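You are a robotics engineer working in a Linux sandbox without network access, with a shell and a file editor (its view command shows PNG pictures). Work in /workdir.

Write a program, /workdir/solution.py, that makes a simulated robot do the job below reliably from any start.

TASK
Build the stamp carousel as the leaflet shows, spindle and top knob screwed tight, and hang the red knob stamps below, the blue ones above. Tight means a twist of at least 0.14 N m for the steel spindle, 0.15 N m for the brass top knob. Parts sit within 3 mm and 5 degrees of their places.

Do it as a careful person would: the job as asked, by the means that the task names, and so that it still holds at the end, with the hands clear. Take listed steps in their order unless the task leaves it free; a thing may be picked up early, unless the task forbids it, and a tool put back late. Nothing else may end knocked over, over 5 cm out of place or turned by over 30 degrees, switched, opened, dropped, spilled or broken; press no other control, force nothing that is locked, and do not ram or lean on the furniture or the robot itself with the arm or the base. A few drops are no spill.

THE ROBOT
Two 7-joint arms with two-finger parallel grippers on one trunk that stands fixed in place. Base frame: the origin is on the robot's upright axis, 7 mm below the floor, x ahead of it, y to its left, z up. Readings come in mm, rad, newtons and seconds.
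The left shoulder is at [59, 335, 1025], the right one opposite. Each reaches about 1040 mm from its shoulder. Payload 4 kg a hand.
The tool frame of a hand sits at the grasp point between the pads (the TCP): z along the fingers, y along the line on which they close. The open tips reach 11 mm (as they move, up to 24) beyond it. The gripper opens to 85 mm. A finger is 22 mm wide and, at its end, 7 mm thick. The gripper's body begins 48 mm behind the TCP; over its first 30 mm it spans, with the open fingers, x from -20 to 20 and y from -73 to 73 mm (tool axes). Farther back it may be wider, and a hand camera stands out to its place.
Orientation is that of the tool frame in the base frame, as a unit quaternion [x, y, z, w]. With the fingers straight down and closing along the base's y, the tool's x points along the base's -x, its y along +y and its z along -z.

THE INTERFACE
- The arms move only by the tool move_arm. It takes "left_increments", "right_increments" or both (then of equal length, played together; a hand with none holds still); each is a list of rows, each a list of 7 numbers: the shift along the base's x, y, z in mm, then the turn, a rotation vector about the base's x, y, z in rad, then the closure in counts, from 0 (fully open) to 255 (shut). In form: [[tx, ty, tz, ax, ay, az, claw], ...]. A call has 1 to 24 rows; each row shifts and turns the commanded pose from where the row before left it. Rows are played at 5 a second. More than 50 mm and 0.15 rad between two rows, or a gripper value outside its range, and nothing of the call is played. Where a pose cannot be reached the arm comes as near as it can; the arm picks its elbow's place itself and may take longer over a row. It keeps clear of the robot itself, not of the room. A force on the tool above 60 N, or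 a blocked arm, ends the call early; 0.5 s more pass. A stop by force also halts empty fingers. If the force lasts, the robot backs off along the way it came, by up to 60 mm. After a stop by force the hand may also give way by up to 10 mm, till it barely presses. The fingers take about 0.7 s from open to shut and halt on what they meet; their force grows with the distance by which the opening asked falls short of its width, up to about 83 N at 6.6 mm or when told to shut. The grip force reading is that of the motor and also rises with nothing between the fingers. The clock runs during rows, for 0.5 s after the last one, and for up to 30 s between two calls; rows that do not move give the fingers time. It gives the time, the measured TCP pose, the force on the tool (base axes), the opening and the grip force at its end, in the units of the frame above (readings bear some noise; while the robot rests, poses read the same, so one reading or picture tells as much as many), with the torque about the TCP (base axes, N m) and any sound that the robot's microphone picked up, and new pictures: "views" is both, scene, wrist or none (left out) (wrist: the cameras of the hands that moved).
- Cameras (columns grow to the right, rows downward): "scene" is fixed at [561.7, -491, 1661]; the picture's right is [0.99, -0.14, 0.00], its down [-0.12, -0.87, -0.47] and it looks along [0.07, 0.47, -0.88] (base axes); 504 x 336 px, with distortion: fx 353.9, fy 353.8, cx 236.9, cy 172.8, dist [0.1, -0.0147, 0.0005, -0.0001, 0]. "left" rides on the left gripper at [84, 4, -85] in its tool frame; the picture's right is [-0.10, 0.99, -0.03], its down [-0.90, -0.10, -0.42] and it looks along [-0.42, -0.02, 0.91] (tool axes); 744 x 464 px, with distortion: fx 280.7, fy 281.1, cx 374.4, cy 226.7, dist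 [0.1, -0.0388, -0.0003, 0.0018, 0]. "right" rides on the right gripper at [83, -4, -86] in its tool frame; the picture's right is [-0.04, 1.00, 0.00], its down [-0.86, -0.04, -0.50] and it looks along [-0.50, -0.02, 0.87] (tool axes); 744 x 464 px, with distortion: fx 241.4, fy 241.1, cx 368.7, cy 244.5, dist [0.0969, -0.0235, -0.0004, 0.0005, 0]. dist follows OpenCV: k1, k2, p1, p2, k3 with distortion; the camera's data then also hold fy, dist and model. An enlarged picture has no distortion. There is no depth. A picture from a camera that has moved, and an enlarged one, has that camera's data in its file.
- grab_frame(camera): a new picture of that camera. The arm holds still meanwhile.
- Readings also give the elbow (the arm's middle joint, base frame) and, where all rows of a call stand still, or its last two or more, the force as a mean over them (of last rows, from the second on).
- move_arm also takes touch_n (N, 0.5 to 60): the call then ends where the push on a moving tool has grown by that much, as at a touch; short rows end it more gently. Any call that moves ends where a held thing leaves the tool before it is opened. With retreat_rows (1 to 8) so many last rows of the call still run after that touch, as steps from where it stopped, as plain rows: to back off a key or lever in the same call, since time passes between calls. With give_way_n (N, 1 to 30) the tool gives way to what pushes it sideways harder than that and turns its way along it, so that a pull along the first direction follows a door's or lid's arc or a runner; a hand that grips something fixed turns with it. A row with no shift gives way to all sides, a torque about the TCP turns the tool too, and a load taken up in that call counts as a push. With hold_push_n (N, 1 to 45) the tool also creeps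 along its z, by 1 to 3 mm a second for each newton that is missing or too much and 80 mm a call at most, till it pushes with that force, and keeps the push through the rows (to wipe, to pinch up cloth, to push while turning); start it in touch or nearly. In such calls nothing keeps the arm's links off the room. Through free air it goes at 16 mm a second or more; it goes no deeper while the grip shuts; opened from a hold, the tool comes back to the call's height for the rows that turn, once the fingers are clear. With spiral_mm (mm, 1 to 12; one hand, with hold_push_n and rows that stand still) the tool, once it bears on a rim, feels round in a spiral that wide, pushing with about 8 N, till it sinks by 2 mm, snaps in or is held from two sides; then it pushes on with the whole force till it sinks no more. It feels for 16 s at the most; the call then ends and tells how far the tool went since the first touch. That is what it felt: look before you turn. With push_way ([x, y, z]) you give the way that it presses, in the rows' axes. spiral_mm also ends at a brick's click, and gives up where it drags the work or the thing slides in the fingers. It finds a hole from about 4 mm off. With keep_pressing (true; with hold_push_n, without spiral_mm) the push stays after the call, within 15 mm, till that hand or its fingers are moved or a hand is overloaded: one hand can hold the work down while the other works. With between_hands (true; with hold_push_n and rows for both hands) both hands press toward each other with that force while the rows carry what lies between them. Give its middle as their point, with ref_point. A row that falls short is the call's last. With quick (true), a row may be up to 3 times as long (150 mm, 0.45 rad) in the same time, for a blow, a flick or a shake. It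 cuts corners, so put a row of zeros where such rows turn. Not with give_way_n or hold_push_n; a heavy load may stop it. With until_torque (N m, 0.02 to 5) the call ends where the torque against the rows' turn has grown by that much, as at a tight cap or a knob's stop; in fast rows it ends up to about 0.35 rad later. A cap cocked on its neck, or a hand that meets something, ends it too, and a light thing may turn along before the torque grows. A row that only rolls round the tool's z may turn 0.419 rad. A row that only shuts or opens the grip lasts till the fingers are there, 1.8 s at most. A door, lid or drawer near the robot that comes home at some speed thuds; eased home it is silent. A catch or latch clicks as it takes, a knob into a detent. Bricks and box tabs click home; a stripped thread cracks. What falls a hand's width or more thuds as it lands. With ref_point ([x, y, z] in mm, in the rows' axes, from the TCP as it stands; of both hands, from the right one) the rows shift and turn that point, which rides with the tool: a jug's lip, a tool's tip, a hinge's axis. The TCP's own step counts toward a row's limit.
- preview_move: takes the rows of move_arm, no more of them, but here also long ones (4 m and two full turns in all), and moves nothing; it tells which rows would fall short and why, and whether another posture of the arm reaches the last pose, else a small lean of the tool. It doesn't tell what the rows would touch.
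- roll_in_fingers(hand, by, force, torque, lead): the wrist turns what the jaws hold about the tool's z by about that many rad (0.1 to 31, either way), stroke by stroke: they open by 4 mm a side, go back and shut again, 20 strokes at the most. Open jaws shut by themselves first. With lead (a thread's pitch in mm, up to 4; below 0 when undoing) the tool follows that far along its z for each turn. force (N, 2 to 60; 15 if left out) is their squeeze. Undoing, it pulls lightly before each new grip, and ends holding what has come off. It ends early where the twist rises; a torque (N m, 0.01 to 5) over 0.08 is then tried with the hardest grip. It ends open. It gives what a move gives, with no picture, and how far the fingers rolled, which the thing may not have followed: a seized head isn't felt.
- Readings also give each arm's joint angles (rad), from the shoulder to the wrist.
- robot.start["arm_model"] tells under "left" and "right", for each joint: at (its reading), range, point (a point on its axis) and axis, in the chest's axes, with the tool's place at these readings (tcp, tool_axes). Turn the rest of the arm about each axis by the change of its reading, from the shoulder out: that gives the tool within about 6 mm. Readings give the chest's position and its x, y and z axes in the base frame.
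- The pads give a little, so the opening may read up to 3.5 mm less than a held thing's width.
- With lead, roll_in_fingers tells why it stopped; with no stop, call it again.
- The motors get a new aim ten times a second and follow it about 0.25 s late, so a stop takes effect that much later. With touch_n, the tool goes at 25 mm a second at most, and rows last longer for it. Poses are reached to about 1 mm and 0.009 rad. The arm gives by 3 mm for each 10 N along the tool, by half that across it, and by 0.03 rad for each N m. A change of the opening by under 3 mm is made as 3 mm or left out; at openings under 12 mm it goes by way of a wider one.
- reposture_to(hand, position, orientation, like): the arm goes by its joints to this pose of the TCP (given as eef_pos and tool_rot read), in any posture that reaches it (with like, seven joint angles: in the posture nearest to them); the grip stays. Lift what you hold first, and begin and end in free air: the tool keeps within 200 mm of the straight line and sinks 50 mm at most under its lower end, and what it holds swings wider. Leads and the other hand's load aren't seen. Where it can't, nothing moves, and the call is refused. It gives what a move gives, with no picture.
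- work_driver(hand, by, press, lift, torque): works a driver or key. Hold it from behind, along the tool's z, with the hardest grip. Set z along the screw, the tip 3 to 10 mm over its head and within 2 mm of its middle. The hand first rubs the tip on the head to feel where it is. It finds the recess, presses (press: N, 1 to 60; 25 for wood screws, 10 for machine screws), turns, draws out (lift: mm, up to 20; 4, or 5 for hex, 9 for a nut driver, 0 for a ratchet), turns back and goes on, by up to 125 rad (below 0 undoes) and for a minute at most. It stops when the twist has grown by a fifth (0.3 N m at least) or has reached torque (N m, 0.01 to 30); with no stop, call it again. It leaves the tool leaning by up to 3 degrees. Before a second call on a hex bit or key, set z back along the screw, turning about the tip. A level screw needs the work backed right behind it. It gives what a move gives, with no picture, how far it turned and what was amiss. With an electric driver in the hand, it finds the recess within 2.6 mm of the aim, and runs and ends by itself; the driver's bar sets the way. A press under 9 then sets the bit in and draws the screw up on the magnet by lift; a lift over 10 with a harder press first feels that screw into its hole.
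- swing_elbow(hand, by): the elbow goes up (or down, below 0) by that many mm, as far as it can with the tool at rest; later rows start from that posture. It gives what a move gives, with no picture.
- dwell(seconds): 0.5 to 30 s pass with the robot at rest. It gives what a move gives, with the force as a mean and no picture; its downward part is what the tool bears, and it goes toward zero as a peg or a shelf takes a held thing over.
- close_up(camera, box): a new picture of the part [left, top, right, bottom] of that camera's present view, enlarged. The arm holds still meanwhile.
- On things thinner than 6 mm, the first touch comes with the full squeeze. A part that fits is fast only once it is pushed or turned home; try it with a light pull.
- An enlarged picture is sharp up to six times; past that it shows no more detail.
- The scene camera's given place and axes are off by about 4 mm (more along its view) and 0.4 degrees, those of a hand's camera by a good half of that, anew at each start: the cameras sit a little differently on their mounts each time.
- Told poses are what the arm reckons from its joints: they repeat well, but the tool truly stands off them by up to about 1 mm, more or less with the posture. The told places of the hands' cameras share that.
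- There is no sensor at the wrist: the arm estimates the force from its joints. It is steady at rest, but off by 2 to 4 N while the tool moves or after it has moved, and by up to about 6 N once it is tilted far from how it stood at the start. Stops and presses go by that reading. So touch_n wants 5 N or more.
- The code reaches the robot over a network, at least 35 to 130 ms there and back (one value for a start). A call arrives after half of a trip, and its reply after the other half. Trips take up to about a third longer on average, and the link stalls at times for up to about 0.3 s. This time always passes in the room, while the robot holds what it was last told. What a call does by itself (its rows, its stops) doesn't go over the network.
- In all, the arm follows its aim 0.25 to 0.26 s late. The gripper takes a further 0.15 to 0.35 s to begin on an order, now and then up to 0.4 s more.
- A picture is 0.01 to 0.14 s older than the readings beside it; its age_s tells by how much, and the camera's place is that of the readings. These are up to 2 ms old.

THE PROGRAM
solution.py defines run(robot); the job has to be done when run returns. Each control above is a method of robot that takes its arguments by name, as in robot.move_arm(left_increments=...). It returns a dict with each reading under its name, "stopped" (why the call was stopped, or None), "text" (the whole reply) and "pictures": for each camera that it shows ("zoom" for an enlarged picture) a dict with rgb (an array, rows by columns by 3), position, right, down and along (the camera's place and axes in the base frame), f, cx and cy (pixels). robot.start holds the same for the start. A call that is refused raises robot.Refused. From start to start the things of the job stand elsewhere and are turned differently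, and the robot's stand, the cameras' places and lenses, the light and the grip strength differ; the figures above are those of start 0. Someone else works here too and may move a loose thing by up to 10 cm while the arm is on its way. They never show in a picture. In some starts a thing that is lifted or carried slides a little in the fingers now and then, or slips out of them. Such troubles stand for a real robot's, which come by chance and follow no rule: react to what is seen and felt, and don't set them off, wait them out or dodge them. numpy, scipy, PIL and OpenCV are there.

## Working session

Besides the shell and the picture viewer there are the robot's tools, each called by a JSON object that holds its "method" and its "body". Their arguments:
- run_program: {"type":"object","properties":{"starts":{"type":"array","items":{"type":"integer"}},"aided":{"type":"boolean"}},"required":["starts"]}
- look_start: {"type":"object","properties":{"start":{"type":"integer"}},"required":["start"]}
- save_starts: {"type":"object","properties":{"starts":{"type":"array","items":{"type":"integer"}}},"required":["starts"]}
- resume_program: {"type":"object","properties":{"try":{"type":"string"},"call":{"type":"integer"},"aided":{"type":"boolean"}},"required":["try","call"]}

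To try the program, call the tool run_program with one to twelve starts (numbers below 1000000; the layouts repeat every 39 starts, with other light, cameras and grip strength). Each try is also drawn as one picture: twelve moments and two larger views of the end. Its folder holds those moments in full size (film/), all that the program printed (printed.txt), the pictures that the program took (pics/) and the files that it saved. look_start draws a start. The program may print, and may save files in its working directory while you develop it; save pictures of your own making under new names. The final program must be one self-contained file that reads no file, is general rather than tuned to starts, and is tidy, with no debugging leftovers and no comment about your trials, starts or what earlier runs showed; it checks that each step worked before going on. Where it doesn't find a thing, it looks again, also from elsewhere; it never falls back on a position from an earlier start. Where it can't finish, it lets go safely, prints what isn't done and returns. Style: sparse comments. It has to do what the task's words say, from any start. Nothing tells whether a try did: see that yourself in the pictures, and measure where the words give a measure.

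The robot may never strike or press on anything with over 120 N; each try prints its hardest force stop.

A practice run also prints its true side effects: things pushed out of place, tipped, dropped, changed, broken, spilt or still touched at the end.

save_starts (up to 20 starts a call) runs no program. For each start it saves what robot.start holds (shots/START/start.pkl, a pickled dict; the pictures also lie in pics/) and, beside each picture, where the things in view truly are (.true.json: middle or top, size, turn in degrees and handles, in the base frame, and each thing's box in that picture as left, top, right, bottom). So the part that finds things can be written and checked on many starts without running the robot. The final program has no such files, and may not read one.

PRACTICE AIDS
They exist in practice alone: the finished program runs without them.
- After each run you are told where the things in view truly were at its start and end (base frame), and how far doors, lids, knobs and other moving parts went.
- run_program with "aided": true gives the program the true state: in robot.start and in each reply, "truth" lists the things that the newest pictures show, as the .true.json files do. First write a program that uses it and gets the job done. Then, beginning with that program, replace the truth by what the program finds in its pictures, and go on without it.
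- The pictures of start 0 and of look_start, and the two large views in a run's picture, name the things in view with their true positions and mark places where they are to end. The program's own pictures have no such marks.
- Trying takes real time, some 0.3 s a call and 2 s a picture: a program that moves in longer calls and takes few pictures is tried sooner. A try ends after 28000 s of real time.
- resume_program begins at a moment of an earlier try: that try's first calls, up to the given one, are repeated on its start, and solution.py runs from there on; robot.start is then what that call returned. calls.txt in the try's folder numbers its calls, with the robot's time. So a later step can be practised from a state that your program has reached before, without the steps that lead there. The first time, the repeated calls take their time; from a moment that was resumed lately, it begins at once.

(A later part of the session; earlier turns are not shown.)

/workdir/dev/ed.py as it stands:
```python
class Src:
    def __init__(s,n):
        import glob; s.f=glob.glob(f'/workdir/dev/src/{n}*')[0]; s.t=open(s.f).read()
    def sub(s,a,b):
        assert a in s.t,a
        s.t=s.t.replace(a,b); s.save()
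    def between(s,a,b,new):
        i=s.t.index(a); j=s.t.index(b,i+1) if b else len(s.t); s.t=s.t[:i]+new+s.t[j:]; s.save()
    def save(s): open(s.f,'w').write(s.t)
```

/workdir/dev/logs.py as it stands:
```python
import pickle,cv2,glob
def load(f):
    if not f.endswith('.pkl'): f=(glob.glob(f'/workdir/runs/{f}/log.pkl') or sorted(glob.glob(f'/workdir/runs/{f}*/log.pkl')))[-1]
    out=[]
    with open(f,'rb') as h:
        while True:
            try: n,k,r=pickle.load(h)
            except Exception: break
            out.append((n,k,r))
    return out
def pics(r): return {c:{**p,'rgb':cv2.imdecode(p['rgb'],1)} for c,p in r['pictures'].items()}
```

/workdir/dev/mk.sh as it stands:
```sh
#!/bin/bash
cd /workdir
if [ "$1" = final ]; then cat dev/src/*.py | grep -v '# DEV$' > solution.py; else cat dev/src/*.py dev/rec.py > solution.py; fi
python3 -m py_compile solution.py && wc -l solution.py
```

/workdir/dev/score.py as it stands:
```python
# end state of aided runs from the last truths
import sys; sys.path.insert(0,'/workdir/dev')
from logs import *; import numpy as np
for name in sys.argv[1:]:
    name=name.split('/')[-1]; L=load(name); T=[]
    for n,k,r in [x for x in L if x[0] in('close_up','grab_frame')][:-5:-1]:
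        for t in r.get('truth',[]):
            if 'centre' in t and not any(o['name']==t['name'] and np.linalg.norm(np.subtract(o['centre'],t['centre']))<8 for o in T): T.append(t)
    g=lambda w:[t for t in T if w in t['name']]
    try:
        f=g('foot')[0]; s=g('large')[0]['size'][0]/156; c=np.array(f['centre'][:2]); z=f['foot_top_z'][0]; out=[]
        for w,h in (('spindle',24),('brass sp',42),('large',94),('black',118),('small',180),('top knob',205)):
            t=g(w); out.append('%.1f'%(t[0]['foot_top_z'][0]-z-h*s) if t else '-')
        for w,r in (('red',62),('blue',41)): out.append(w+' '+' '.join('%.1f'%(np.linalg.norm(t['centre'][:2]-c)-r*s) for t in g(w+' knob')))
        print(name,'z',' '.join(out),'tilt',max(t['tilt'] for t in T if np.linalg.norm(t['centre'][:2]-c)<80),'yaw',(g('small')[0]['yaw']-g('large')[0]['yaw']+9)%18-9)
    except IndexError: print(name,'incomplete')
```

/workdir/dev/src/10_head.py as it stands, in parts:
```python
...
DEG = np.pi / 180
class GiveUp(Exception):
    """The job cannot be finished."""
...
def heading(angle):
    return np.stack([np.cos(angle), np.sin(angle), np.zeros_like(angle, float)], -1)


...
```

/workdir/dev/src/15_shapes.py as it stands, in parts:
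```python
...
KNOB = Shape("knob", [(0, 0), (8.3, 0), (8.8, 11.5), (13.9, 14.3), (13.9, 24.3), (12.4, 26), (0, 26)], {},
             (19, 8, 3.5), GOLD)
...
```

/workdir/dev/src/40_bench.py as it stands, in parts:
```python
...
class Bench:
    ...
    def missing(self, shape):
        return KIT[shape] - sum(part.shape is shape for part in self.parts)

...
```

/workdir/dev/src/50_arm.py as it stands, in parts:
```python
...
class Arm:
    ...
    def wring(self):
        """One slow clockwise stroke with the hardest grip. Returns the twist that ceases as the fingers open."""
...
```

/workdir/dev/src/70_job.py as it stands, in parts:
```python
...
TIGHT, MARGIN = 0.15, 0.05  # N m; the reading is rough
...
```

```bash
cd /workdir && for d in runs/027_* runs/028_*; do echo $d; grep -h "wring\|rose to" $d/notes.txt | grep -v '!' | sed 's/the twist at the wrist//; s/((.*//' | cut -c1-140; done; ls runs/031_start134 runs/031_start134/pics | head -20; ls runs/031_start134/pics | wc -l
```

```text
runs/027_start120
74 372s   wring 0.271 -5e-05 [-0.2 -0.1 0.2] 9.6 (foot -46 sp 116 knob 275 
79 377s   wring 0.0177 -0.0101 [-0.1 -0.3 -0.1] 9.2 (foot -46 sp 116 knob 275 
84 385s   wring 0.13 -0.0501 [0.1 -0.6 0.1] 9.6 (foot -46 sp 116 knob 275 
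89 397s   wring 0.255 0.09 [0.0 0.0 0.1] 9.6 (foot -46 sp 116 knob 275 
94 408s   wring 0.233 0.0202 [0.6 0.1 0.0] 9.6 (foot -47 sp 117 knob 276 
111 437s   wring 0.284 0.53 [-3.4 -9.0 5.8] 24.4 (foot -51 sp 109 knob 280 
116 443s   wring 0.0144 -0.225 [0.7 0.7 0.7] 24.4 (foot -49 sp 109 knob 278 
121 449s   wring 0.0449 0.103 [-0.3 1.4 2.2] 24.4 (foot -50 sp 109 knob 279 
126 454s   wring 0.012 -0.0209 [-0.7 0.9 1.8] 24.4 (foot -49 sp 109 knob 278 
runs/027_start121
71 373s   wring 0.277 0.0195 [-3.9 -0.1 -0.9] 9.6 (foot 6 sp 239 knob 297 
76 383s   wring 0.277 0.259 [-3.2 1.2 0.9] 9.6 (foot 6 sp 239 knob 297 
81 393s   wring 0.281 0.0111 [-1.5 -1.1 1.1] 9.6 (foot 6 sp 239 knob 297 
86 404s   wring 0.277 0.0803 [-0.7 -0.3 0.7] 9.6 (foot 6 sp 239 knob 297 
91 416s   wring 0.282 0.0401 [-0.4 -0.2 0.2] 9.6 (foot 6 sp 239 knob 297 
116 492s   wring 0.276 0.111 [1.4 -2.0 0.2] 9.6 (foot 6 sp 237 knob 297 
121 502s   wring 0.278 0.13 [0.3 0.5 0.8] 9.6 (foot 6 sp 237 knob 297 
126 511s   wring 0.155 0.07 [0.2 -0.4 0.1] 9.6 (foot 6 sp 237 knob 297 
131 521s   wring 0.169 -0.06 [0.2 -0.4 -0.2] 9.6 (foot 6 sp 237 knob 297 
136 533s   wring 0.274 0.0996 [1.8 -2.1 0.3] 9.6 (foot 6 sp 237 knob 297 
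164 678s   wring 0.271 0.14 [-0.2 -0.5 0.1] 9.6 (foot 5 sp 237 knob 299 
169 685s   wring 0.073 -0.06 [-0.1 0.1 0.2] 9.6 (foot 5 sp 237 knob 299 
174 695s   wring 0.274 0.15 [0.4 0.2 -0.1] 9.6 (foot 5 sp 237 knob 299 
179 708s   wring 0.271 0.18 [-0.1 0.0 0.0] 9.6 (foot 5 sp 237 knob 299 
184 718s   wring 0.274 0.02 [-0.1 -0.4 -0.1] 9.6 (foot 5 sp 237 knob 299 
232 845s   wring 0.15 -0.0701 [0.1 0.0 0.1] 9.6 (foot -1 sp 237 knob 305 
237 855s   wring 0.273 0.07 [0.1 -0.1 0.1] 9.6 (foot -2 sp 238 knob 306 
242 866s   wring 0.271 0.0502 [-0.1 -0.4 -0.4] 9.6 (foot -2 sp 237 knob 306 
247 876s   wring 0.189 -0.05 [0.1 -0.1 0.1] 9.6 (foot -2 sp 237 knob 306 
252 887s   wring 0.275 0.08 [0.0 0.0 0.1] 9.6 (foot -2 sp 237 knob 306 
283 1084s   wring 0.0959 0.0101 [0.1 0.0 0.2] 9.6 (foot -3 sp 237 knob 307 
288 1094s   wring 0.281 0.05 [0.0 0.1 0.3] 9.6 (foot -3 sp 237 knob 307 
293 1100s   wring 0.0703 -0.0599 [0.1 -0.3 0.2] 9.6 (foot -3 sp 237 knob 307 
298 1112s   wring 0.276 0.06 [-0.2 0.0 0.1] 9.6 (foot -3 sp 237 knob 307 
303 1124s   wring 0.275 0.0199 [-0.1 0.6 -0.1] 9.6 (foot -3 sp 237 knob 307 
325 1187s   wring 0.0955 0.0601 [-0.4 -0.7 0.1] 9.6 (foot -3 sp 237 knob 307 
330 1197s   wring 0.273 0.01 [-0.3 -1.1 0.3] 9.6 (foot -3 sp 237 knob 307 
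335 1205s   wring 0.12 -0.0201 [0.0 0.0 -0.1] 9.6 (foot -3 sp 237 knob 307 
340 1214s   wring 0.141 -2e-05 [0.3 0.1 0.0] 9.6 (foot -3 sp 237 knob 307 
345 1223s   wring 0.158 -0.05 [0.1 0.1 0.2] 9.6 (foot -3 sp 237 knob 307 
359 1246s   wring 0.287 0.164 [6.0 1.1 4.0] 24.0 (foot -5 sp 237 knob 308 
364 1252s   wring 0.0237 0.0141 [0.9 0.2 -0.3] 24.8 (foot -5 sp 237 knob nan 
369 1259s   wring 0.0321 0.00467 [1.3 0.5 0.0] 24.8 (foot -6 sp 238 knob nan 
374 1267s   wring 0.0659 0.012 [0.9 -0.2 -0.4] 24.8 (foot -6 sp 237 knob nan 
runs/027_start22
69 281s   roll 8.1 5 [384.3 42.8 930.2] 15.5  rose to the torque asked for
74 288s   wring 0.023 0.04 [-0.2 -0.3 0.0] 9.7 (foot -160 sp 101 knob 335 
79 293s   wring 0.0113 -0.06 [0.0 -0.1 0.2] 9.7 (foot -160 sp 100 knob 335 
runs/027_start28
67 303s   roll 5.6 4 [492.1 71.7 928.4] 14.7  rose to the torque asked for
72 311s   wring 0.00973 -0.12 [0.3 0.3 0.2] 9.1 (foot -41 sp 310 knob 311 
77 320s   wring 0.127 -0.07 [0.2 0.1 0.0] 9.1 (foot -41 sp 303 knob 311 
82 326s   wring 0.00617 0.00998 [0.0 -0.1 0.0] 9.1 (foot -42 sp 304 knob 312 
87 331s   wring 0.000791 -0.1 [0.1 0.1 -0.2] 9.1 (foot -42 sp 304 knob 312 
runs/027_start29
64 291s   roll 0.541 2 [632.7 3.2 943.4] 15.8  rose to the torque asked for
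69 299s   wring 0.0559 -0.01 [0.1 0.0 0.0] 9.9 (foot 92 sp 191 knob 245 
74 304s   wring 0.00148 0.03 [0.0 -0.2 -0.1] 9.9 (foot 92 sp 191 knob 245 
runs/027_start36
71 377s   wring 0.278 0.11 [-0.4 0.0 -0.1] 9.4 (foot 175 sp 317 knob 131 
76 388s   wring 0.278 0.14 [-0.5 -0.2 0.3] 9.4 (foot 175 sp 317 knob 131 
81 397s   wring 0.284 0.101 [-0.6 -0.4 0.0] 9.4 (foot 175 sp 317 knob 131 
86 409s   wring 0.281 0.0701 [-0.2 -0.2 0.0] 9.4 (foot 175 sp 317 knob 131 
91 421s   wring 0.285 0.07 [-0.3 0.2 0.2] 9.4 (foot 175 sp 317 knob 131 
111 486s   roll 4.5 4 [448.1 9.2 945.6] 15.1  rose to the torque asked for
116 496s   wring 0.232 -0.03 [-0.2 0.2 0.0] 9.4 (foot 172 sp 317 knob 134 
121 508s   wring 0.25 -0.00994 [0.0 0.2 -0.2] 9.4 (foot 172 sp 317 knob 134 
126 516s   wring 0.115 -0.0799 [0.1 0.1 0.0] 9.4 (foot 172 sp 317 knob 134 
131 523s   wring 0.09 -0.0399 [0.1 -0.1 0.1] 9.4 (foot 172 sp 317 knob 134 
runs/028_start119
69 317s   roll 8.0 5 [517.8 64.1 929.7] 15.2  rose to the torque asked for (foot -101 sp 232 knob 213 
74 325s   wring 0.34 (foot -105 sp 226 knob 217 
79 332s   wring 0.31 (foot -110 sp 226 knob 222 
runs/028_start120
69 310s   roll 7.7 5 [447.3 55.1 923.2] 15.2  rose to the torque asked for (foot -46 sp 119 knob 275 
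74 318s   wring 0.13 (foot -46 sp 118 knob 275 
79 324s   wring 0.2 (foot -46 sp 118 knob 275 
84 331s   wring 0.09 (foot -46 sp 118 knob 275 
89 337s   wring 0.13 (foot -46 sp 117 knob 275 
94 344s   wring 0.1 (foot -46 sp 117 knob 275 
99 350s   wring 0.13 (foot -46 sp 117 knob 275 
369 922s   roll 7.7 5 [447.3 54.9 966.9] 38.8  rose to the torque asked for (foot -46 sp 116 knob 14 
374 930s   wring 0.41 (foot -46 sp 108 knob 5 
379 936s   wring 0.52 (foot -46 sp 108 knob 5 
runs/028_start121
72 345s   roll 3.0 5 [354.1 -79.9 927.1] 15.6  rose to the torque asked for (foot 7 sp 237 knob 296 
77 353s   wring 0.05 (foot 7 sp 237 knob 296 
82 359s   wring 0.08 (foot 7 sp 237 knob 296 
87 366s   wring 0.05 (foot 7 sp 237 knob 296 
92 373s   wring 0.05 (foot 7 sp 237 knob 296 
97 379s   wring 0.05 (foot 7 sp 237 knob 296 
102 386s   wring 0.05 (foot 7 sp 237 knob 296 
373 966s   roll 0.035 2 [354.5 -80.6 970.7] 39.1  rose to the torque asked for (foot 7 sp 238 knob 283 
378 973s   wring 0.42 (foot 7 sp 237 knob 273 
383 980s   wring 0.4 (foot 6 sp 238 knob 274 
runs/028_start22
70 282s   roll 8.1 5 [384.2 42.5 929.5] 15.5  rose to the torque asked for (foot -160 sp 106 knob 335 
75 290s   wring 0.23 (foot -160 sp 95 knob 335 
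80 297s   wring 0.34 (foot -161 sp 93 knob 336 
361 864s   roll 8.0 5 [384.3 43.1 974.6] 39.2  rose to the torque asked for (foot -161 sp 93 knob 146 
366 873s   wring 0.21 (foot -161 sp 93 knob 135 
371 880s   wring 0.69 (foot -170 sp 92 knob 134 
runs/028_start26
67 284s   roll 7.5 5 [525.7 -41.5 934.5] 16.0  rose to the torque asked for (foot -104 sp 6 knob 248 
72 291s   wring 0.08 (foot -105 sp 7 knob 249 
77 298s   wring 0.07 (foot -105 sp 7 knob 249 
82 305s   wring 0.05 (foot -105 sp 7 knob 249 
87 312s   wring 0.08 (foot -105 sp 7 knob 249 
92 319s   wring 0.16 (foot -105 sp 7 knob 249 
97 326s   wring 0.09 (foot -105 sp 7 knob 249 
361 886s   roll 7.3 5 [526.0 -41.7 979.9] 40.7  rose to the torque asked for (foot -105 sp 10 knob 85 
366 895s   wring 0.35 (foot -105 sp 7 knob 82 
371 902s   wring 0.54 (foot -105 sp 7 knob 82 
runs/028_start36
75 313s   roll 4.3 5 [446.9 11.0 937.9] 15.1  rose to the torque asked for (foot 175 sp 318 knob 131 
80 321s   wring 0.11 (foot 175 sp 318 knob 131 
85 328s   wring 0.03 (foot 175 sp 318 knob 131 
90 334s   wring 0.11 (foot 175 sp 318 knob 131 
95 341s   wring 0.11 (foot 175 sp 318 knob 131 
100 348s   wring 0.1 (foot 175 sp 318 knob 131 
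105 354s   wring 0.14 (foot 175 sp 318 knob 131 
404 992s   roll 4.3 4 [447.2 11.6 980.2] 38.5  rose to the torque asked for (foot 175 sp 318 knob 57 
409 1000s   wring 0.26 (foot 175 sp 317 knob 56 
414 1006s   wring 0.24 (foot 175 sp 317 knob 56 
runs/031_start134:
calls.txt
film
film.png
pics
printed.txt
solution.py

runs/031_start134/pics:
000_left.json
000_left.png
000_right.json
000_right.png
000_scene.json
000_scene.png
010_left.json
010_left.png
011_zoom.json
011_zoom.png
014_left.json
480
```

```bash
cd /workdir && dev/mk.sh && cat dev/mont.py dev/tile.py | head -40; ls runs/031_start134/pics/*.png | tail -30
```

```text
1918 solution.py
import cv2,numpy as np,pickle
for k in range(0,40,12):
    ims=[]
    for s in range(k,k+12):
        if s<40:
            im=pickle.load(open(f'shots/{s}/start.pkl','rb'))['pictures']['scene']['rgb'][:,:,::-1].copy()
            print(s,im.shape)
            im=cv2.resize(im,(504,336))
        else: im=np.zeros((336,504,3),np.uint8)
        cv2.putText(im,str(s),(5,20),0,0.7,(0,255,255),2); ims.append(im)
    cv2.imwrite(f'my/m{k}.png',np.vstack([np.hstack(ims[i:i+3]) for i in range(0,12,3)]))
import sys,cv2,numpy as np
# tile.py out ncol [rot] [scale=] files...
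a=sys.argv[1:]; out=a[0]; n=int(a[1]); a=a[2:]
rot=False; sc=1
while a and (a[0]=='rot' or a[0].startswith('scale=')):
    if a[0]=='rot': rot=True
    else: sc=float(a[0][6:])
    a=a[1:]
W,H=int(744*sc),int(464*sc)
ims=[]
for f in a:
    im=cv2.imread(f)
    if rot: im=im[::-1,::-1]
    k=min(W/im.shape[1],H/im.shape[0]); im=cv2.resize(im,None,fx=k,fy=k,interpolation=cv2.INTER_AREA if k<1 else cv2.INTER_CUBIC)
    c=np.zeros((H,W,3),np.uint8); c[:im.shape[0],:im.shape[1]]=im[:H,:W]
    cv2.putText(c,f.split('/')[-1][:-4],(4,16),0,0.5,(0,255,255),1); ims.append(c)
while len(ims)%n: ims.append(np.zeros_like(ims[0]))
cv2.imwrite(out,np.vstack([np.hstack(ims[i:i+n]) for i in range(0,len(ims),n)]))
runs/031_start134/pics/705_zoom.png
runs/031_start134/pics/711_zoom.png
runs/031_start134/pics/715_zoom.png
runs/031_start134/pics/718_zoom.png
runs/031_start134/pics/722_left.png
runs/031_start134/pics/724_left.png
runs/031_start134/pics/726_left.png
runs/031_start134/pics/728_left.png
runs/031_start134/pics/730_left.png
runs/031_start134/pics/733_right.png
runs/031_start134/pics/735_right.png
runs/031_start134/pics/737_right.png
runs/031_start134/pics/739_right.png
runs/031_start134/pics/741_right.png
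runs/031_start134/pics/743_zoom.png
runs/031_start134/pics/744_zoom.png
runs/031_start134/pics/747_zoom.png
runs/031_start134/pics/751_zoom.png
runs/031_start134/pics/754_zoom.png
runs/031_start134/pics/759_zoom.png
runs/031_start134/pics/764_zoom.png
runs/031_start134/pics/767_zoom.png
runs/031_start134/pics/770_zoom.png
runs/031_start134/pics/773_zoom.png
runs/031_start134/pics/776_zoom.png
runs/031_start134/pics/779_zoom.png
runs/031_start134/pics/785_zoom.png
runs/031_start134/pics/791_zoom.png
runs/031_start134/pics/795_zoom.png
runs/031_start134/pics/798_zoom.png
```

```bash
cd /workdir && P=runs/031_start134/pics; python3 dev/tile.py my/k134.png 3 scale=0.6 $P/747_zoom.png $P/751_zoom.png $P/754_zoom.png $P/779_zoom.png $P/785_zoom.png $P/791_zoom.png $P/795_zoom.png $P/798_zoom.png $P/737_right.png; tail -25 runs/031_start134/calls.txt | tr '\n' ';'
```

```text
730 1349.2 s move_arm;731 1349.2 s close_up;732 1349.3 s preview_move;733 1351.3 s move_arm;734 1351.3 s close_up;735 1352.0 s preview_move;736 1356.8 s move_arm;737 1356.9 s preview_move;738 1362.3 s move_arm;739 1365.3 s move_arm;740 1365.3 s close_up;741 1365.5 s preview_move;742 1370.8 s move_arm;743 1373.8 s move_arm;744 1373.8 s preview_move;745 1376.8 s move_arm;746 1376.8 s close_up;747 1377.0 s preview_move;748 1380.9 s move_arm;749 1381.0 s close_up;750 1381.1 s preview_move;751 1383.2 s move_arm;752 1383.3 s close_up;753 1384.2 s preview_move;754 1389.0 s move_arm;
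```

View /workdir/my/k134.png

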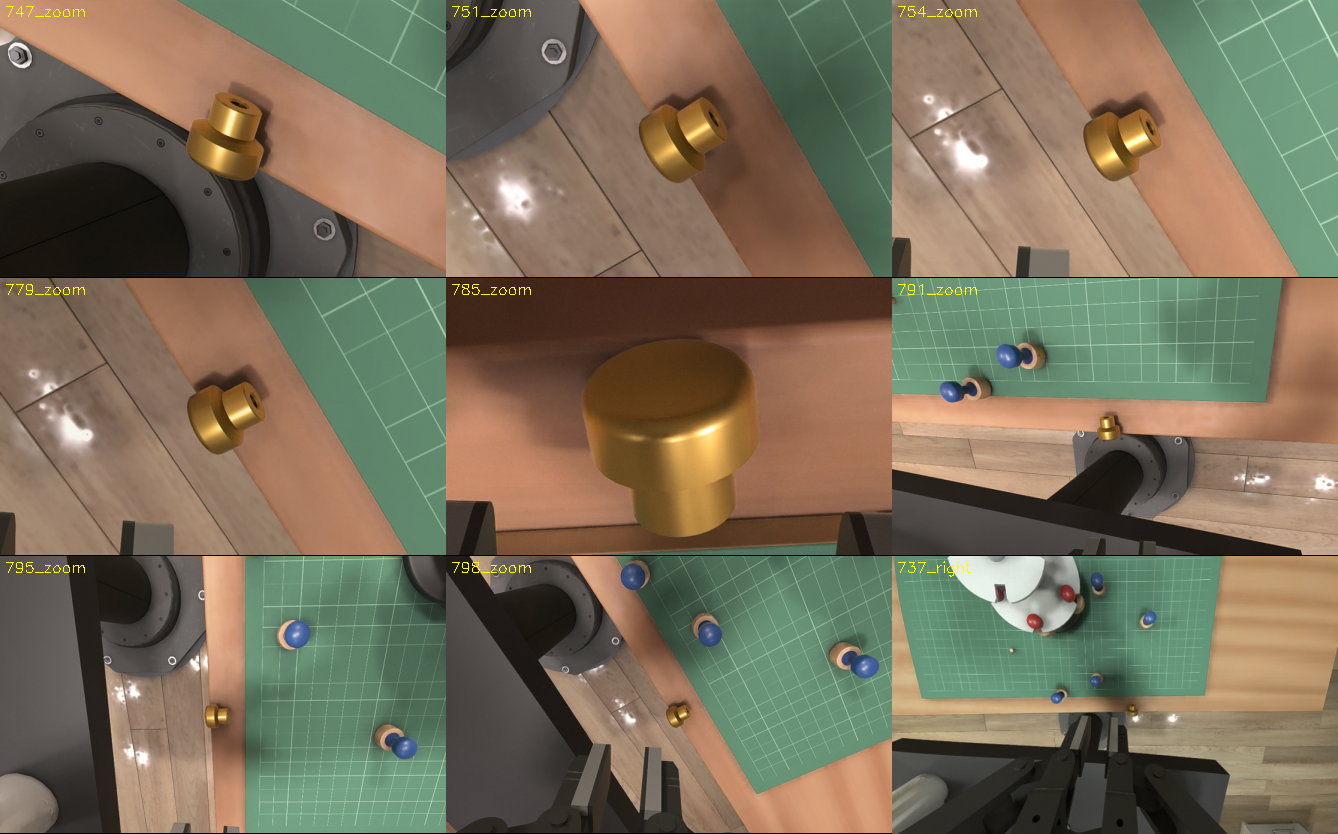

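```bash
cd /workdir && cp -r dev/src dev/src_bak31 && python3 - <<'E'
import sys; sys.path.insert(0,'dev')
from ed import Src
s=Src('40')
s.sub('''    lying = (72 if shape is KNOB else 90) * DEG * heading(np.arange(24) * np.pi / 12)
    return np.vstack([lying, np.pi * X]) if shape is KNOB else lying
''','''    level = np.pi / 2 * heading(np.arange(24) * np.pi / 12)
    return np.vstack([level, 0.8 * level, np.pi * X]) if shape is KNOB else level
''')
s=Src('70')
s.sub('''TIGHT, MARGIN = 0.15, 0.05  # N m; the reading is rough
''','''TIGHT, MARGIN = 0.15, 0.12  # N m; as the reading is rough, the strokes must together pass TIGHT by MARGIN
''')
s.sub('''        twists = (arm.wring() for _ in range(6))
        tight = any(min(pair) > TIGHT + MARGIN / (1 + self.failures) for pair in itertools.pairwise(twists))
''','''        excess = itertools.accumulate(max(0.0, arm.wring() - TIGHT) for _ in range(7))
        tight = any(total > MARGIN / (1 + self.failures) for total in excess)
''')
s.sub('''            raise GiveUp(f"no {shape.name} was found")
''','''            raise (GiveUp if self.bench.missing(shape) else Trouble)(f"no loose {shape.name} was found")
''')
s=Src('50')
s.sub("np.linspace(0.02, 0.2, 10)","np.linspace(0.02, 0.16, 8)")
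E
dev/mk.sh
```

```text
1918 solution.py
```

{"method": "run_program", "body": {"starts": [129,130,131,133,134,135], "aided": true}}

```text
start 129: the program ran to its end; ended at 1083 s after 500 calls; force stops 0; side effects: none; picture: runs/032_start129/film.png
truly, at the start (base frame, mm): iron carousel foot middle [432.0, 133.0, 773.0], turned 3.0 degrees; brass spacer tube middle [605.0, 180.0, 780.0], turned -79.0 degrees; large slotted wheel middle [615.0, 272.0, 767.0], turned 19.0 degrees; red knob stamp middle [561.0, 140.0, 785.0], turned 70.0 degrees; red knob stamp middle [669.0, -260.0, 785.0], turned -19.0 degrees; red knob stamp middle [593.0, -186.0, 785.0], turned 168.0 degrees; red knob stamp middle [724.0, -217.0, 778.0], turned 113.0 degrees; red knob stamp middle [647.0, -64.0, 785.0], turned -109.0 degrees; black spacer tube middle [629.0, 58.0, 785.0], turned 106.0 degrees; small slotted wheel middle [450.0, 302.0, 767.0], turned 97.0 degrees; blue knob stamp middle [682.0, 115.0, 785.0], turned 3.0 degrees; blue knob stamp middle [639.0, -107.0, 785.0], turned -3.0 degrees; blue knob stamp middle [494.0, -338.0, 761.0], turned 0.0 degrees; blue knob stamp middle [530.0, -155.0, 785.0], turned -46.0 degrees; steel spindle middle [664.0, 162.0, 844.0], turned 74.0 degrees; brass top knob middle [384.0, 16.0, 761.0], turned -123.0 degrees
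truly, at the end (base frame, mm): iron carousel foot middle [432.0, 133.0, 773.0], turned -11.0 degrees; brass spacer tube middle [432.0, 133.0, 819.0], turned -108.0 degrees; large slotted wheel middle [432.0, 134.0, 854.0], turned -37.0 degrees; red knob stamp middle [479.0, 166.0, 833.0], turned 90.0 degrees; red knob stamp middle [415.0, 188.0, 833.0], turned -62.0 degrees; red knob stamp middle [477.0, 99.0, 833.0], turned 146.0 degrees; red knob stamp middle [375.0, 134.0, 833.0], turned -158.0 degrees; red knob stamp middle [414.0, 79.0, 833.0], turned -38.0 degrees; black spacer tube middle [432.0, 134.0, 894.0], turned 77.0 degrees; small slotted wheel middle [432.0, 134.0, 934.0], turned 71.0 degrees; blue knob stamp middle [397.0, 146.0, 913.0], turned 14.0 degrees; blue knob stamp middle [468.0, 121.0, 913.0], turned 127.0 degrees; blue knob stamp middle [444.0, 169.0, 913.0], turned 139.0 degrees; blue knob stamp middle [419.0, 98.0, 913.0], turned -20.0 degrees; steel spindle middle [432.0, 133.0, 867.0], turned -96.0 degrees; brass top knob middle [432.0, 133.0, 958.0], turned 128.0 degrees
1083s The carousel is built and all stamps hang on it.

start 130: the program ran to its end; ended at 1167 s after 482 calls; force stops 0; side effects: none; picture: runs/032_start130/film.png
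truly, at the start (base frame, mm): iron carousel foot middle [486.0, 67.0, 763.0], turned -84.0 degrees; brass spacer tube middle [366.0, 204.0, 771.0], turned 50.0 degrees; large slotted wheel middle [542.0, 291.0, 757.0], turned -44.0 degrees; red knob stamp middle [346.0, -184.0, 768.0], turned -1.0 degrees; red knob stamp middle [472.0, -127.0, 776.0], turned -77.0 degrees; red knob stamp middle [350.0, -12.0, 772.0], turned 44.0 degrees; red knob stamp middle [345.0, 73.0, 772.0], turned -78.0 degrees; red knob stamp middle [655.0, 26.0, 776.0], turned 143.0 degrees; black spacer tube middle [611.0, 83.0, 775.0], turned 99.0 degrees; small slotted wheel middle [413.0, 399.0, 756.0], turned 105.0 degrees; blue knob stamp middle [511.0, -63.0, 776.0], turned 55.0 degrees; blue knob stamp middle [479.0, -32.0, 776.0], turned 58.0 degrees; blue knob stamp middle [398.0, -190.0, 776.0], turned -120.0 degrees; blue knob stamp middle [549.0, -303.0, 768.0], turned 51.0 degrees; steel spindle middle [594.0, 167.0, 836.0], turned -10.0 degrees; brass top knob middle [369.0, 113.0, 758.0], turned -4.0 degrees
truly, at the end (base frame, mm): iron carousel foot middle [486.0, 67.0, 763.0], turned -92.0 degrees; brass spacer tube middle [486.0, 67.0, 810.0], turned 60.0 degrees; large slotted wheel middle [486.0, 68.0, 846.0], turned -53.0 degrees; red knob stamp middle [521.0, 21.0, 825.0], turned 24.0 degrees; red knob stamp middle [454.0, 20.0, 825.0], turned -38.0 degrees; red knob stamp middle [431.0, 83.0, 825.0], turned 118.0 degrees; red knob stamp middle [484.0, 126.0, 825.0], turned 1.0 degrees; red knob stamp middle [541.0, 87.0, 825.0], turned 147.0 degrees; black spacer tube middle [486.0, 67.0, 886.0], turned 49.0 degrees; small slotted wheel middle [486.0,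 68.0, 927.0], turned 38.0 degrees; blue knob stamp middle [463.0, 98.0, 905.0], turned 62.0 degrees; blue knob stamp middle [516.0, 91.0, 905.0], turned 155.0 degrees; blue knob stamp middle [456.0, 44.0, 905.0], turned -129.0 degrees; blue knob stamp middle [510.0, 38.0, 905.0], turned -18.0 degrees; steel spindle middle [486.0, 67.0, 858.0], turned -138.0 degrees; brass top knob middle [486.0, 67.0, 951.0], turned 22.0 degrees
1166s The carousel is built and all stamps hang on it.

start 131: the program ran to its end; ended at 1356 s after 624 calls; force stops 0; side effects: none; picture: runs/032_start131/film.png
truly, at the start (base frame, mm): iron carousel foot middle [423.0, -81.0, 773.0], turned -97.0 degrees; brass spacer tube middle [434.0, -209.0, 781.0], turned -156.0 degrees; large slotted wheel middle [550.0, 254.0, 768.0], turned 76.0 degrees; red knob stamp middle [378.0, -356.0, 786.0], turned 46.0 degrees; red knob stamp middle [243.0, 15.0, 778.0], turned 176.0 degrees; red knob stamp middle [445.0, -431.0, 778.0], turned 16.0 degrees; red knob stamp middle [311.0, -31.0, 786.0], turned -106.0 degrees; red knob stamp middle [379.0, -235.0, 786.0], turned -74.0 degrees; black spacer tube middle [595.0, -26.0, 763.0], turned 90.0 degrees; small slotted wheel middle [305.0, 260.0, 768.0], turned -59.0 degrees; blue knob stamp middle [514.0, -123.0, 786.0], turned 14.0 degrees; blue knob stamp middle [325.0, -291.0, 786.0], turned 139.0 degrees; blue knob stamp middle [554.0, -58.0, 786.0], turned -150.0 degrees; blue knob stamp middle [310.0, -351.0, 786.0], turned -74.0 degrees; steel spindle middle [516.0, 25.0, 846.0], turned 91.0 degrees; brass top knob middle [239.0, -89.0, 761.0], turned 44.0 degrees
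truly, at the end (base frame, mm): iron carousel foot middle [423.0, -82.0, 773.0], turned -99.0 degrees; brass spacer tube middle [422.0, -82.0, 820.0], turned -157.0 degrees; large slotted wheel middle [422.0, -82.0, 856.0], turned 53.0 degrees; red knob stamp middle [421.0, -140.0, 835.0], turned 74.0 degrees; red knob stamp middle [458.0, -36.0, 835.0], turned 168.0 degrees; red knob stamp middle [390.0, -34.0, 835.0], turned 81.0 degrees; red knob stamp middle [367.0, -98.0, 835.0], turned -165.0 degrees; red knob stamp middle [477.0, -101.0, 835.0], turned -94.0 degrees; black spacer tube middle [423.0, -82.0, 896.0], turned -22.0 degrees; small slotted wheel middle [423.0, -82.0, 936.0], turned -127.0 degrees; blue knob stamp middle [453.0, -105.0, 915.0], turned 52.0 degrees; blue knob stamp middle [446.0, -52.0, 915.0], turned 150.0 degrees; blue knob stamp middle [400.0, -112.0, 915.0], turned -142.0 degrees; blue knob stamp middle [392.0, -59.0, 915.0], turned 39.0 degrees; steel spindle middle [423.0, -82.0, 868.0], turned -56.0 degrees; brass top knob middle [423.0, -82.0, 960.0], turned -146.0 degrees
350s Setback: the brass tube did not go on.
396s Setback: the large wheel is not on the carousel.
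869s Setback: the black tube did not go on.
1355s The carousel is built and all stamps hang on it.

start 133: the program ran to its end; ended at 1041 s after 467 calls; force stops 0; side effects: none; picture: runs/032_start133/film.png
truly, at the start (base frame, mm): iron carousel foot middle [503.0, -59.0, 771.0], turned 171.0 degrees; brass spacer tube middle [376.0, -140.0, 779.0], turned 136.0 degrees; large slotted wheel middle [555.0, 256.0, 765.0], turned 149.0 degrees; red knob stamp middle [320.0, -275.0, 784.0], turned -32.0 degrees; red knob stamp middle [435.0, -176.0, 784.0], turned 16.0 degrees; red knob stamp middle [301.0, -347.0, 784.0], turned -113.0 degrees; red knob stamp middle [592.0, -437.0, 776.0], turned -70.0 degrees; red knob stamp middle [530.0, -319.0, 784.0], turned 172.0 degrees; black spacer tube middle [346.0, -56.0, 784.0], turned -90.0 degrees; small slotted wheel middle [387.0, 267.0, 765.0], turned -2.0 degrees; blue knob stamp middle [378.0, -283.0, 784.0], turned -4.0 degrees; blue knob stamp middle [581.0, -359.0, 784.0], turned -179.0 degrees; blue knob stamp middle [400.0, -384.0, 784.0], turned -145.0 degrees; blue knob stamp middle [635.0, 61.0, 784.0], turned -156.0 degrees; steel spindle middle [579.0, 30.0, 846.0], turned -27.0 degrees; brass top knob middle [429.0, 127.0, 766.0], turned 155.0 degrees
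truly, at the end (base frame, mm): iron carousel foot middle [503.0, -58.0, 771.0], turned 155.0 degrees; brass spacer tube middle [503.0, -58.0, 820.0], turned 103.0 degrees; large slotted wheel middle [503.0, -58.0, 857.0], turned 132.0 degrees; red knob stamp middle [464.0, -13.0, 835.0], turned -80.0 degrees; red knob stamp middle [534.0, -6.0, 835.0], turned -15.0 degrees; red knob stamp middle [562.0, -70.0, 835.0], turned -126.0 degrees; red knob stamp middle [509.0, -118.0, 835.0], turned -19.0 degrees; red knob stamp middle [448.0, -81.0, 835.0], turned -149.0 degrees; black spacer tube middle [504.0, -58.0, 898.0], turned -154.0 degrees; small slotted wheel middle [503.0, -58.0, 940.0], turned -13.0 degrees; blue knob stamp middle [542.0, -66.0, 918.0], turned -46.0 degrees; blue knob stamp middle [494.0, -97.0, 918.0], turned -116.0 degrees; blue knob stamp middle [465.0, -49.0, 918.0], turned -173.0 degrees; blue knob stamp middle [512.0, -19.0, 918.0], turned 132.0 degrees; steel spindle middle [503.0, -58.0, 870.0], turned 139.0 degrees; brass top knob middle [503.0, -58.0, 965.0], turned -26.0 degrees
1041s The carousel is built and all stamps hang on it.

start 134: the program ran to its end; ended at 1233 s after 587 calls; force stops 0; side effects: none; picture: runs/032_start134/film.png
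truly, at the start (base frame, mm): iron carousel foot middle [551.0, 13.0, 756.0], turned -93.0 degrees; brass spacer tube middle [621.0, 143.0, 764.0], turned 40.0 degrees; large slotted wheel middle [526.0, 257.0, 750.0], turned 38.0 degrees; red knob stamp middle [440.0, -350.0, 770.0], turned -147.0 degrees; red knob stamp middle [694.0, -257.0, 766.0], turned 89.0 degrees; red knob stamp middle [647.0, -74.0, 770.0], turned 107.0 degrees; red knob stamp middle [590.0, -331.0, 770.0], turned 115.0 degrees; red knob stamp middle [375.0, -308.0, 770.0], turned -112.0 degrees; black spacer tube middle [408.0, 35.0, 769.0], turned -141.0 degrees; small slotted wheel middle [327.0, 249.0, 750.0], turned 74.0 degrees; blue knob stamp middle [349.0, -11.0, 770.0], turned 109.0 degrees; blue knob stamp middle [394.0, -92.0, 770.0], turned 8.0 degrees; blue knob stamp middle [443.0, -27.0, 770.0], turned -91.0 degrees; blue knob stamp middle [582.0, -85.0, 770.0], turned 85.0 degrees; steel spindle middle [597.0, 98.0, 832.0], turned -28.0 degrees; brass top knob middle [321.0, -185.0, 745.0], turned -86.0 degrees
truly, at the end (base frame, mm): iron carousel foot middle [550.0, 14.0, 756.0], turned -97.0 degrees; brass spacer tube middle [551.0, 14.0, 805.0], turned 37.0 degrees; large slotted wheel middle [550.0, 14.0, 843.0], turned 15.0 degrees; red knob stamp middle [513.0, -33.0, 820.0], turned -156.0 degrees; red knob stamp middle [609.0, 29.0, 820.0], turned -108.0 degrees; red knob stamp middle [583.0, -37.0, 820.0], turned -145.0 degrees; red knob stamp middle [554.0, 74.0, 820.0], turned 37.0 degrees; red knob stamp middle [494.0, 35.0, 820.0], turned -122.0 degrees; black spacer tube middle [551.0, 14.0, 885.0], turned -130.0 degrees; small slotted wheel middle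 [550.0, 14.0, 927.0], turned -5.0 degrees; blue knob stamp middle [590.0, 10.0, 905.0], turned -180.0 degrees; blue knob stamp middle [547.0, -26.0, 905.0], turned 31.0 degrees; blue knob stamp middle [554.0, 54.0, 905.0], turned 130.0 degrees; blue knob stamp middle [510.0, 17.0, 905.0], turned -10.0 degrees; steel spindle middle [550.0, 14.0, 856.0], turned -121.0 degrees; brass top knob middle [550.0, 14.0, 952.0], turned 159.0 degrees
490s Setback: the red stamp cannot be placed as it is held.
777s Setback: the knob is not where it was.
1233s The carousel is built and all stamps hang on it.

start 135: the program ran to its end; ended at 1121 s after 483 calls; force stops 0; side effects: none; picture: runs/032_start135/film.png
truly, at the start (base frame, mm): iron carousel foot middle [531.0, 53.0, 763.0], turned -97.0 degrees; brass spacer tube middle [454.0, 157.0, 770.0], turned -8.0 degrees; large slotted wheel middle [511.0, 287.0, 757.0], turned -123.0 degrees; red knob stamp middle [625.0, -279.0, 775.0], turned 86.0 degrees; red knob stamp middle [314.0, -11.0, 775.0], turned -140.0 degrees; red knob stamp middle [370.0, -247.0, 775.0], turned -27.0 degrees; red knob stamp middle [506.0, -133.0, 775.0], turned -132.0 degrees; red knob stamp middle [307.0, -270.0, 771.0], turned 90.0 degrees; black spacer tube middle [278.0, 112.0, 767.0], turned -39.0 degrees; small slotted wheel middle [336.0, 302.0, 757.0], turned -36.0 degrees; blue knob stamp middle [349.0, -176.0, 775.0], turned -56.0 degrees; blue knob stamp middle [546.0, -338.0, 768.0], turned -116.0 degrees; blue knob stamp middle [421.0, -241.0, 775.0], turned 98.0 degrees; blue knob stamp middle [385.0, -97.0, 775.0], turned -4.0 degrees; steel spindle middle [556.0, 143.0, 837.0], turned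 -68.0 degrees; brass top knob middle [315.0, 40.0, 758.0], turned 41.0 degrees
truly, at the end (base frame, mm): iron carousel foot middle [531.0, 53.0, 763.0], turned -102.0 degrees; brass spacer tube middle [531.0, 53.0, 811.0], turned 18.0 degrees; large slotted wheel middle [531.0, 54.0, 847.0], turned -23.0 degrees; red knob stamp middle [525.0, -5.0, 825.0], turned 111.0 degrees; red knob stamp middle [570.0, 98.0, 825.0], turned -151.0 degrees; red knob stamp middle [473.0, 41.0, 825.0], turned -16.0 degrees; red knob stamp middle [500.0, 104.0, 825.0], turned -103.0 degrees; red knob stamp middle [585.0, 30.0, 825.0], turned -39.0 degrees; black spacer tube middle [531.0, 53.0, 888.0], turned -14.0 degrees; small slotted wheel middle [531.0, 53.0, 930.0], turned -96.0 degrees; blue knob stamp middle [534.0, 92.0, 908.0], turned -78.0 degrees; blue knob stamp middle [527.0, 15.0, 908.0], turned -47.0 degrees; blue knob stamp middle [492.0, 56.0, 908.0], turned 47.0 degrees; blue knob stamp middle [570.0, 49.0, 908.0], turned 65.0 degrees; steel spindle middle [531.0, 53.0, 860.0], turned 112.0 degrees; brass top knob middle [531.0, 53.0, 955.0], turned -95.0 degrees
1120s The carousel is built and all stamps hang on it.
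```

```bash
cd /workdir && python3 dev/score.py runs/032_*; for d in runs/032_*; do echo $d; grep -h "wring\| roll " $d/notes.txt | grep -v '!' | sed 's/the twist at the wrist//; s/((.*//; s/\[.*\]//; s/to the torque asked for//' | cut -c1-100; done
```

```text
032_start129 z -0.2 0.2 0.2 0.1 0.8 0.8 red 0.2 0.3 -0.8 -0.2 -0.3 blue -0.5 0.1 0.1 -0.5 tilt 0 yaw 0.0
032_start130 z 0.5 0.7 1.0 0.6 0.5 1.1 red -0.2 -1.2 -0.7 1.0 0.5 blue 0.2 0.0 -0.6 -0.7 tilt 0 yaw 1.0
032_start131 z 0.7 1.0 0.6 1.3 1.7 1.5 red 0.4 0.2 0.6 0.6 -0.4 blue -0.3 -0.3 -0.3 0.5 tilt 180 yaw 0.0
032_start133 z 0.8 0.3 1.0 0.8 0.8 1.6 red -0.5 0.5 0.2 0.3 -0.4 blue 0.1 0.3 -0.6 0.3 tilt 0 yaw -1.0
032_start134 z -0.4 0.1 0.4 0.0 0.6 0.3 red -0.6 0.5 0.3 -0.3 -0.6 blue 0.3 0.2 0.3 0.2 tilt 0 yaw -2.0
032_start135 z 0.1 0.9 1.2 1.3 1.1 1.2 red -0.9 0.3 0.0 0.5 -0.5 blue -0.0 -1.0 -0.0 0.0 tilt 0 yaw -1.0
runs/032_start129
57 144s   roll 8.7 4  15.1 None (foot 3 sp 277 knob 234 
60 184s   roll 8.7 4  15.1 None (foot 3 sp 138 knob 234 
63 225s   roll 8.7 4  15.1 None (foot 3 sp 0 knob 234 
66 272s   roll 7.6 5  15.1  rose  (foot 3 sp 276 knob 234 
71 280s   wring 0.18 (foot 3 sp 275 knob 234 
76 286s   wring 0.18 (foot 3 sp 275 knob 234 
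81 292s   wring 0.19 (foot 3 sp 275 knob 234 
86 298s   wring 0.13 (foot 3 sp 275 knob 234 
91 304s   wring 0.2 (foot 2 sp 276 knob 235 
337 697s   roll 8.7 4  38.1 None (foot 2 sp 276 knob 142 
340 737s   roll 8.7 4  38.1 None (foot 2 sp 276 knob 3 
343 777s   roll 8.7 4  38.1 None (foot 2 sp 276 knob 224 
346 825s   roll 7.6 5  38.1  rose  (foot -5 sp 276 knob 142 
351 832s   wring 0.33 (foot -11 sp 275 knob 139 
runs/032_start130
57 144s   roll 8.7 4  14.8 None (foot -84 sp 280 knob 80 
60 184s   roll 8.7 4  14.8 None (foot -84 sp 141 knob 80 
63 225s   roll 8.7 4  14.8 None (foot -84 sp 2 knob 80 
66 266s   roll 8.7 4  14.8 None (foot -84 sp 223 knob 80 
69 307s   roll 8.7 4  14.8 None (foot -84 sp 84 knob 80 
72 328s   roll 2.1 3  14.8  rose  (foot -85 sp 319 knob 81 
77 336s   wring 0.3 (foot -87 sp 314 knob 83 
353 778s   roll 8.7 4  36.0 None (foot -87 sp 314 knob 79 
356 819s   roll 8.7 4  38.2 None (foot -87 sp 314 knob 301 
359 859s   roll 8.7 4  35.6 None (foot -87 sp 314 knob 162 
362 899s   roll 8.7 4  35.6 None (foot -87 sp 314 knob 23 
365 940s   roll 8.7 4  38.2 None (foot -87 sp 314 knob 245 
368 962s   roll 2.1 3  38.2  rose  (foot -88 sp 315 knob 118 
373 970s   wring 0.45 (foot -92 sp 314 knob 114 
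runs/032_start131
57 151s   roll 8.7 4  14.8 None (foot -97 sp 49 knob 141 
60 192s   roll 8.7 4  15.1 None (foot -97 sp 271 knob 141 
63 233s   roll 8.7 4  15.1 None (foot -97 sp 132 knob 141 
66 275s   roll 8.7 4  14.8 None (foot -97 sp 354 knob 141 
69 311s   roll 5.1 4  14.8  rose  (foot -97 sp 51 knob 141 
74 319s   wring 0.3 (foot -99 sp 44 knob 143 
490 1013s   roll 8.7 4  37.9 None (foot -99 sp 44 knob 319 
493 1053s   roll 8.7 4  37.9 None (foot -99 sp 44 knob 181 
496 1094s   roll 8.7 4  36.0 None (foot -99 sp 44 knob 41 
499 1135s   roll 8.7 4  37.6 None (foot -99 sp 44 knob 263 
502 1171s   roll 4.8 4  37.6  rose  (foot -99 sp 45 knob 321 
507 1180s   wring 0.42 (foot -99 sp 43 knob 313 
runs/032_start133
63 158s   roll 8.7 4  15.2 None (foot 171 sp 7 knob 344 
66 198s   roll 8.7 4  15.2 None (foot 171 sp 228 knob 344 
69 239s   roll 8.7 4  15.2 None (foot 171 sp 90 knob 344 
72 286s   roll 7.7 5  15.2  rose  (foot 171 sp 349 knob 344 
77 294s   wring 0.17 (foot 168 sp 343 knob 347 
82 300s   wring 0.25 (foot 159 sp 344 knob 356 
337 714s   roll 8.7 4  38.2 None (foot 159 sp 344 knob 202 
340 755s   roll 8.7 4  38.2 None (foot 159 sp 344 knob 63 
343 796s   roll 8.7 4  38.6 None (foot 159 sp 344 knob 285 
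346 844s   roll 7.7 5  38.6  rose  (foot 159 sp 343 knob 184 
351 852s   wring 0.34 (foot 155 sp 344 knob 179 
runs/032_start134
57 143s   roll 8.7 4  16.0 None (foot -94 sp 273 knob 8 
60 183s   roll 8.7 4  16.0 None (foot -94 sp 135 knob 8 
63 223s   roll 8.7 4  16.0 None (foot -94 sp 357 knob 8 
66 268s   roll 6.5 5  16.0  rose  (foot -94 sp 340 knob 8 
71 274s   wring 0.19 (foot -94 sp 336 knob 8 
76 280s   wring 0.13 (foot -94 sp 336 knob 8 
81 286s   wring 0.23 (foot -94 sp 336 knob 8 
458 906s   roll 8.7 4  40.6 None (foot -94 sp 336 knob 192 
461 945s   roll 8.7 4  40.6 None (foot -94 sp 336 knob 54 
464 985s   roll 8.7 4  40.6 None (foot -94 sp 336 knob 275 
467 1029s   roll 6.1 5  40.6  rose  (foot -94 sp 341 knob 265 
472 1036s   wring 0.18 (foot -94 sp 336 knob 256 
477 1042s   wring 0.71 (foot -97 sp 336 knob 256 
runs/032_start135
57 144s   roll 8.7 4  15.2 None (foot -97 sp 237 knob 138 
60 184s   roll 8.7 4  15.2 None (foot -97 sp 98 knob 138 
63 225s   roll 8.7 4  15.2 None (foot -97 sp 319 knob 138 
66 265s   roll 8.7 4  15.2 None (foot -97 sp 181 knob 138 
69 301s   roll 5.4 4  15.2  rose  (foot -97 sp 217 knob 138 
74 310s   wring 0.16 (foot -98 sp 214 knob 139 
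79 316s   wring 0.15 (foot -98 sp 214 knob 139 
84 323s   wring 0.19 (foot -98 sp 214 knob 139 
89 329s   wring 0.15 (foot -98 sp 214 knob 139 
94 335s   wring 0.19 (foot -98 sp 214 knob 139 
99 342s   wring 0.19 (foot -98 sp 214 knob 139 
360 773s   roll 8.7 4  38.8 None (foot -98 sp 214 knob 30 
363 814s   roll 8.7 4  38.0 None (foot -98 sp 214 knob 252 
366 855s   roll 8.7 4  38.8 None (foot -98 sp 214 knob 113 
369 895s   roll 8.7 4  38.8 None (foot -98 sp 214 knob 335 
372 930s   roll 5.4 4  37.6  rose  (foot -98 sp 215 knob 10 
377 939s   wring 0.73 (foot -102 sp 213 knob 7 
```

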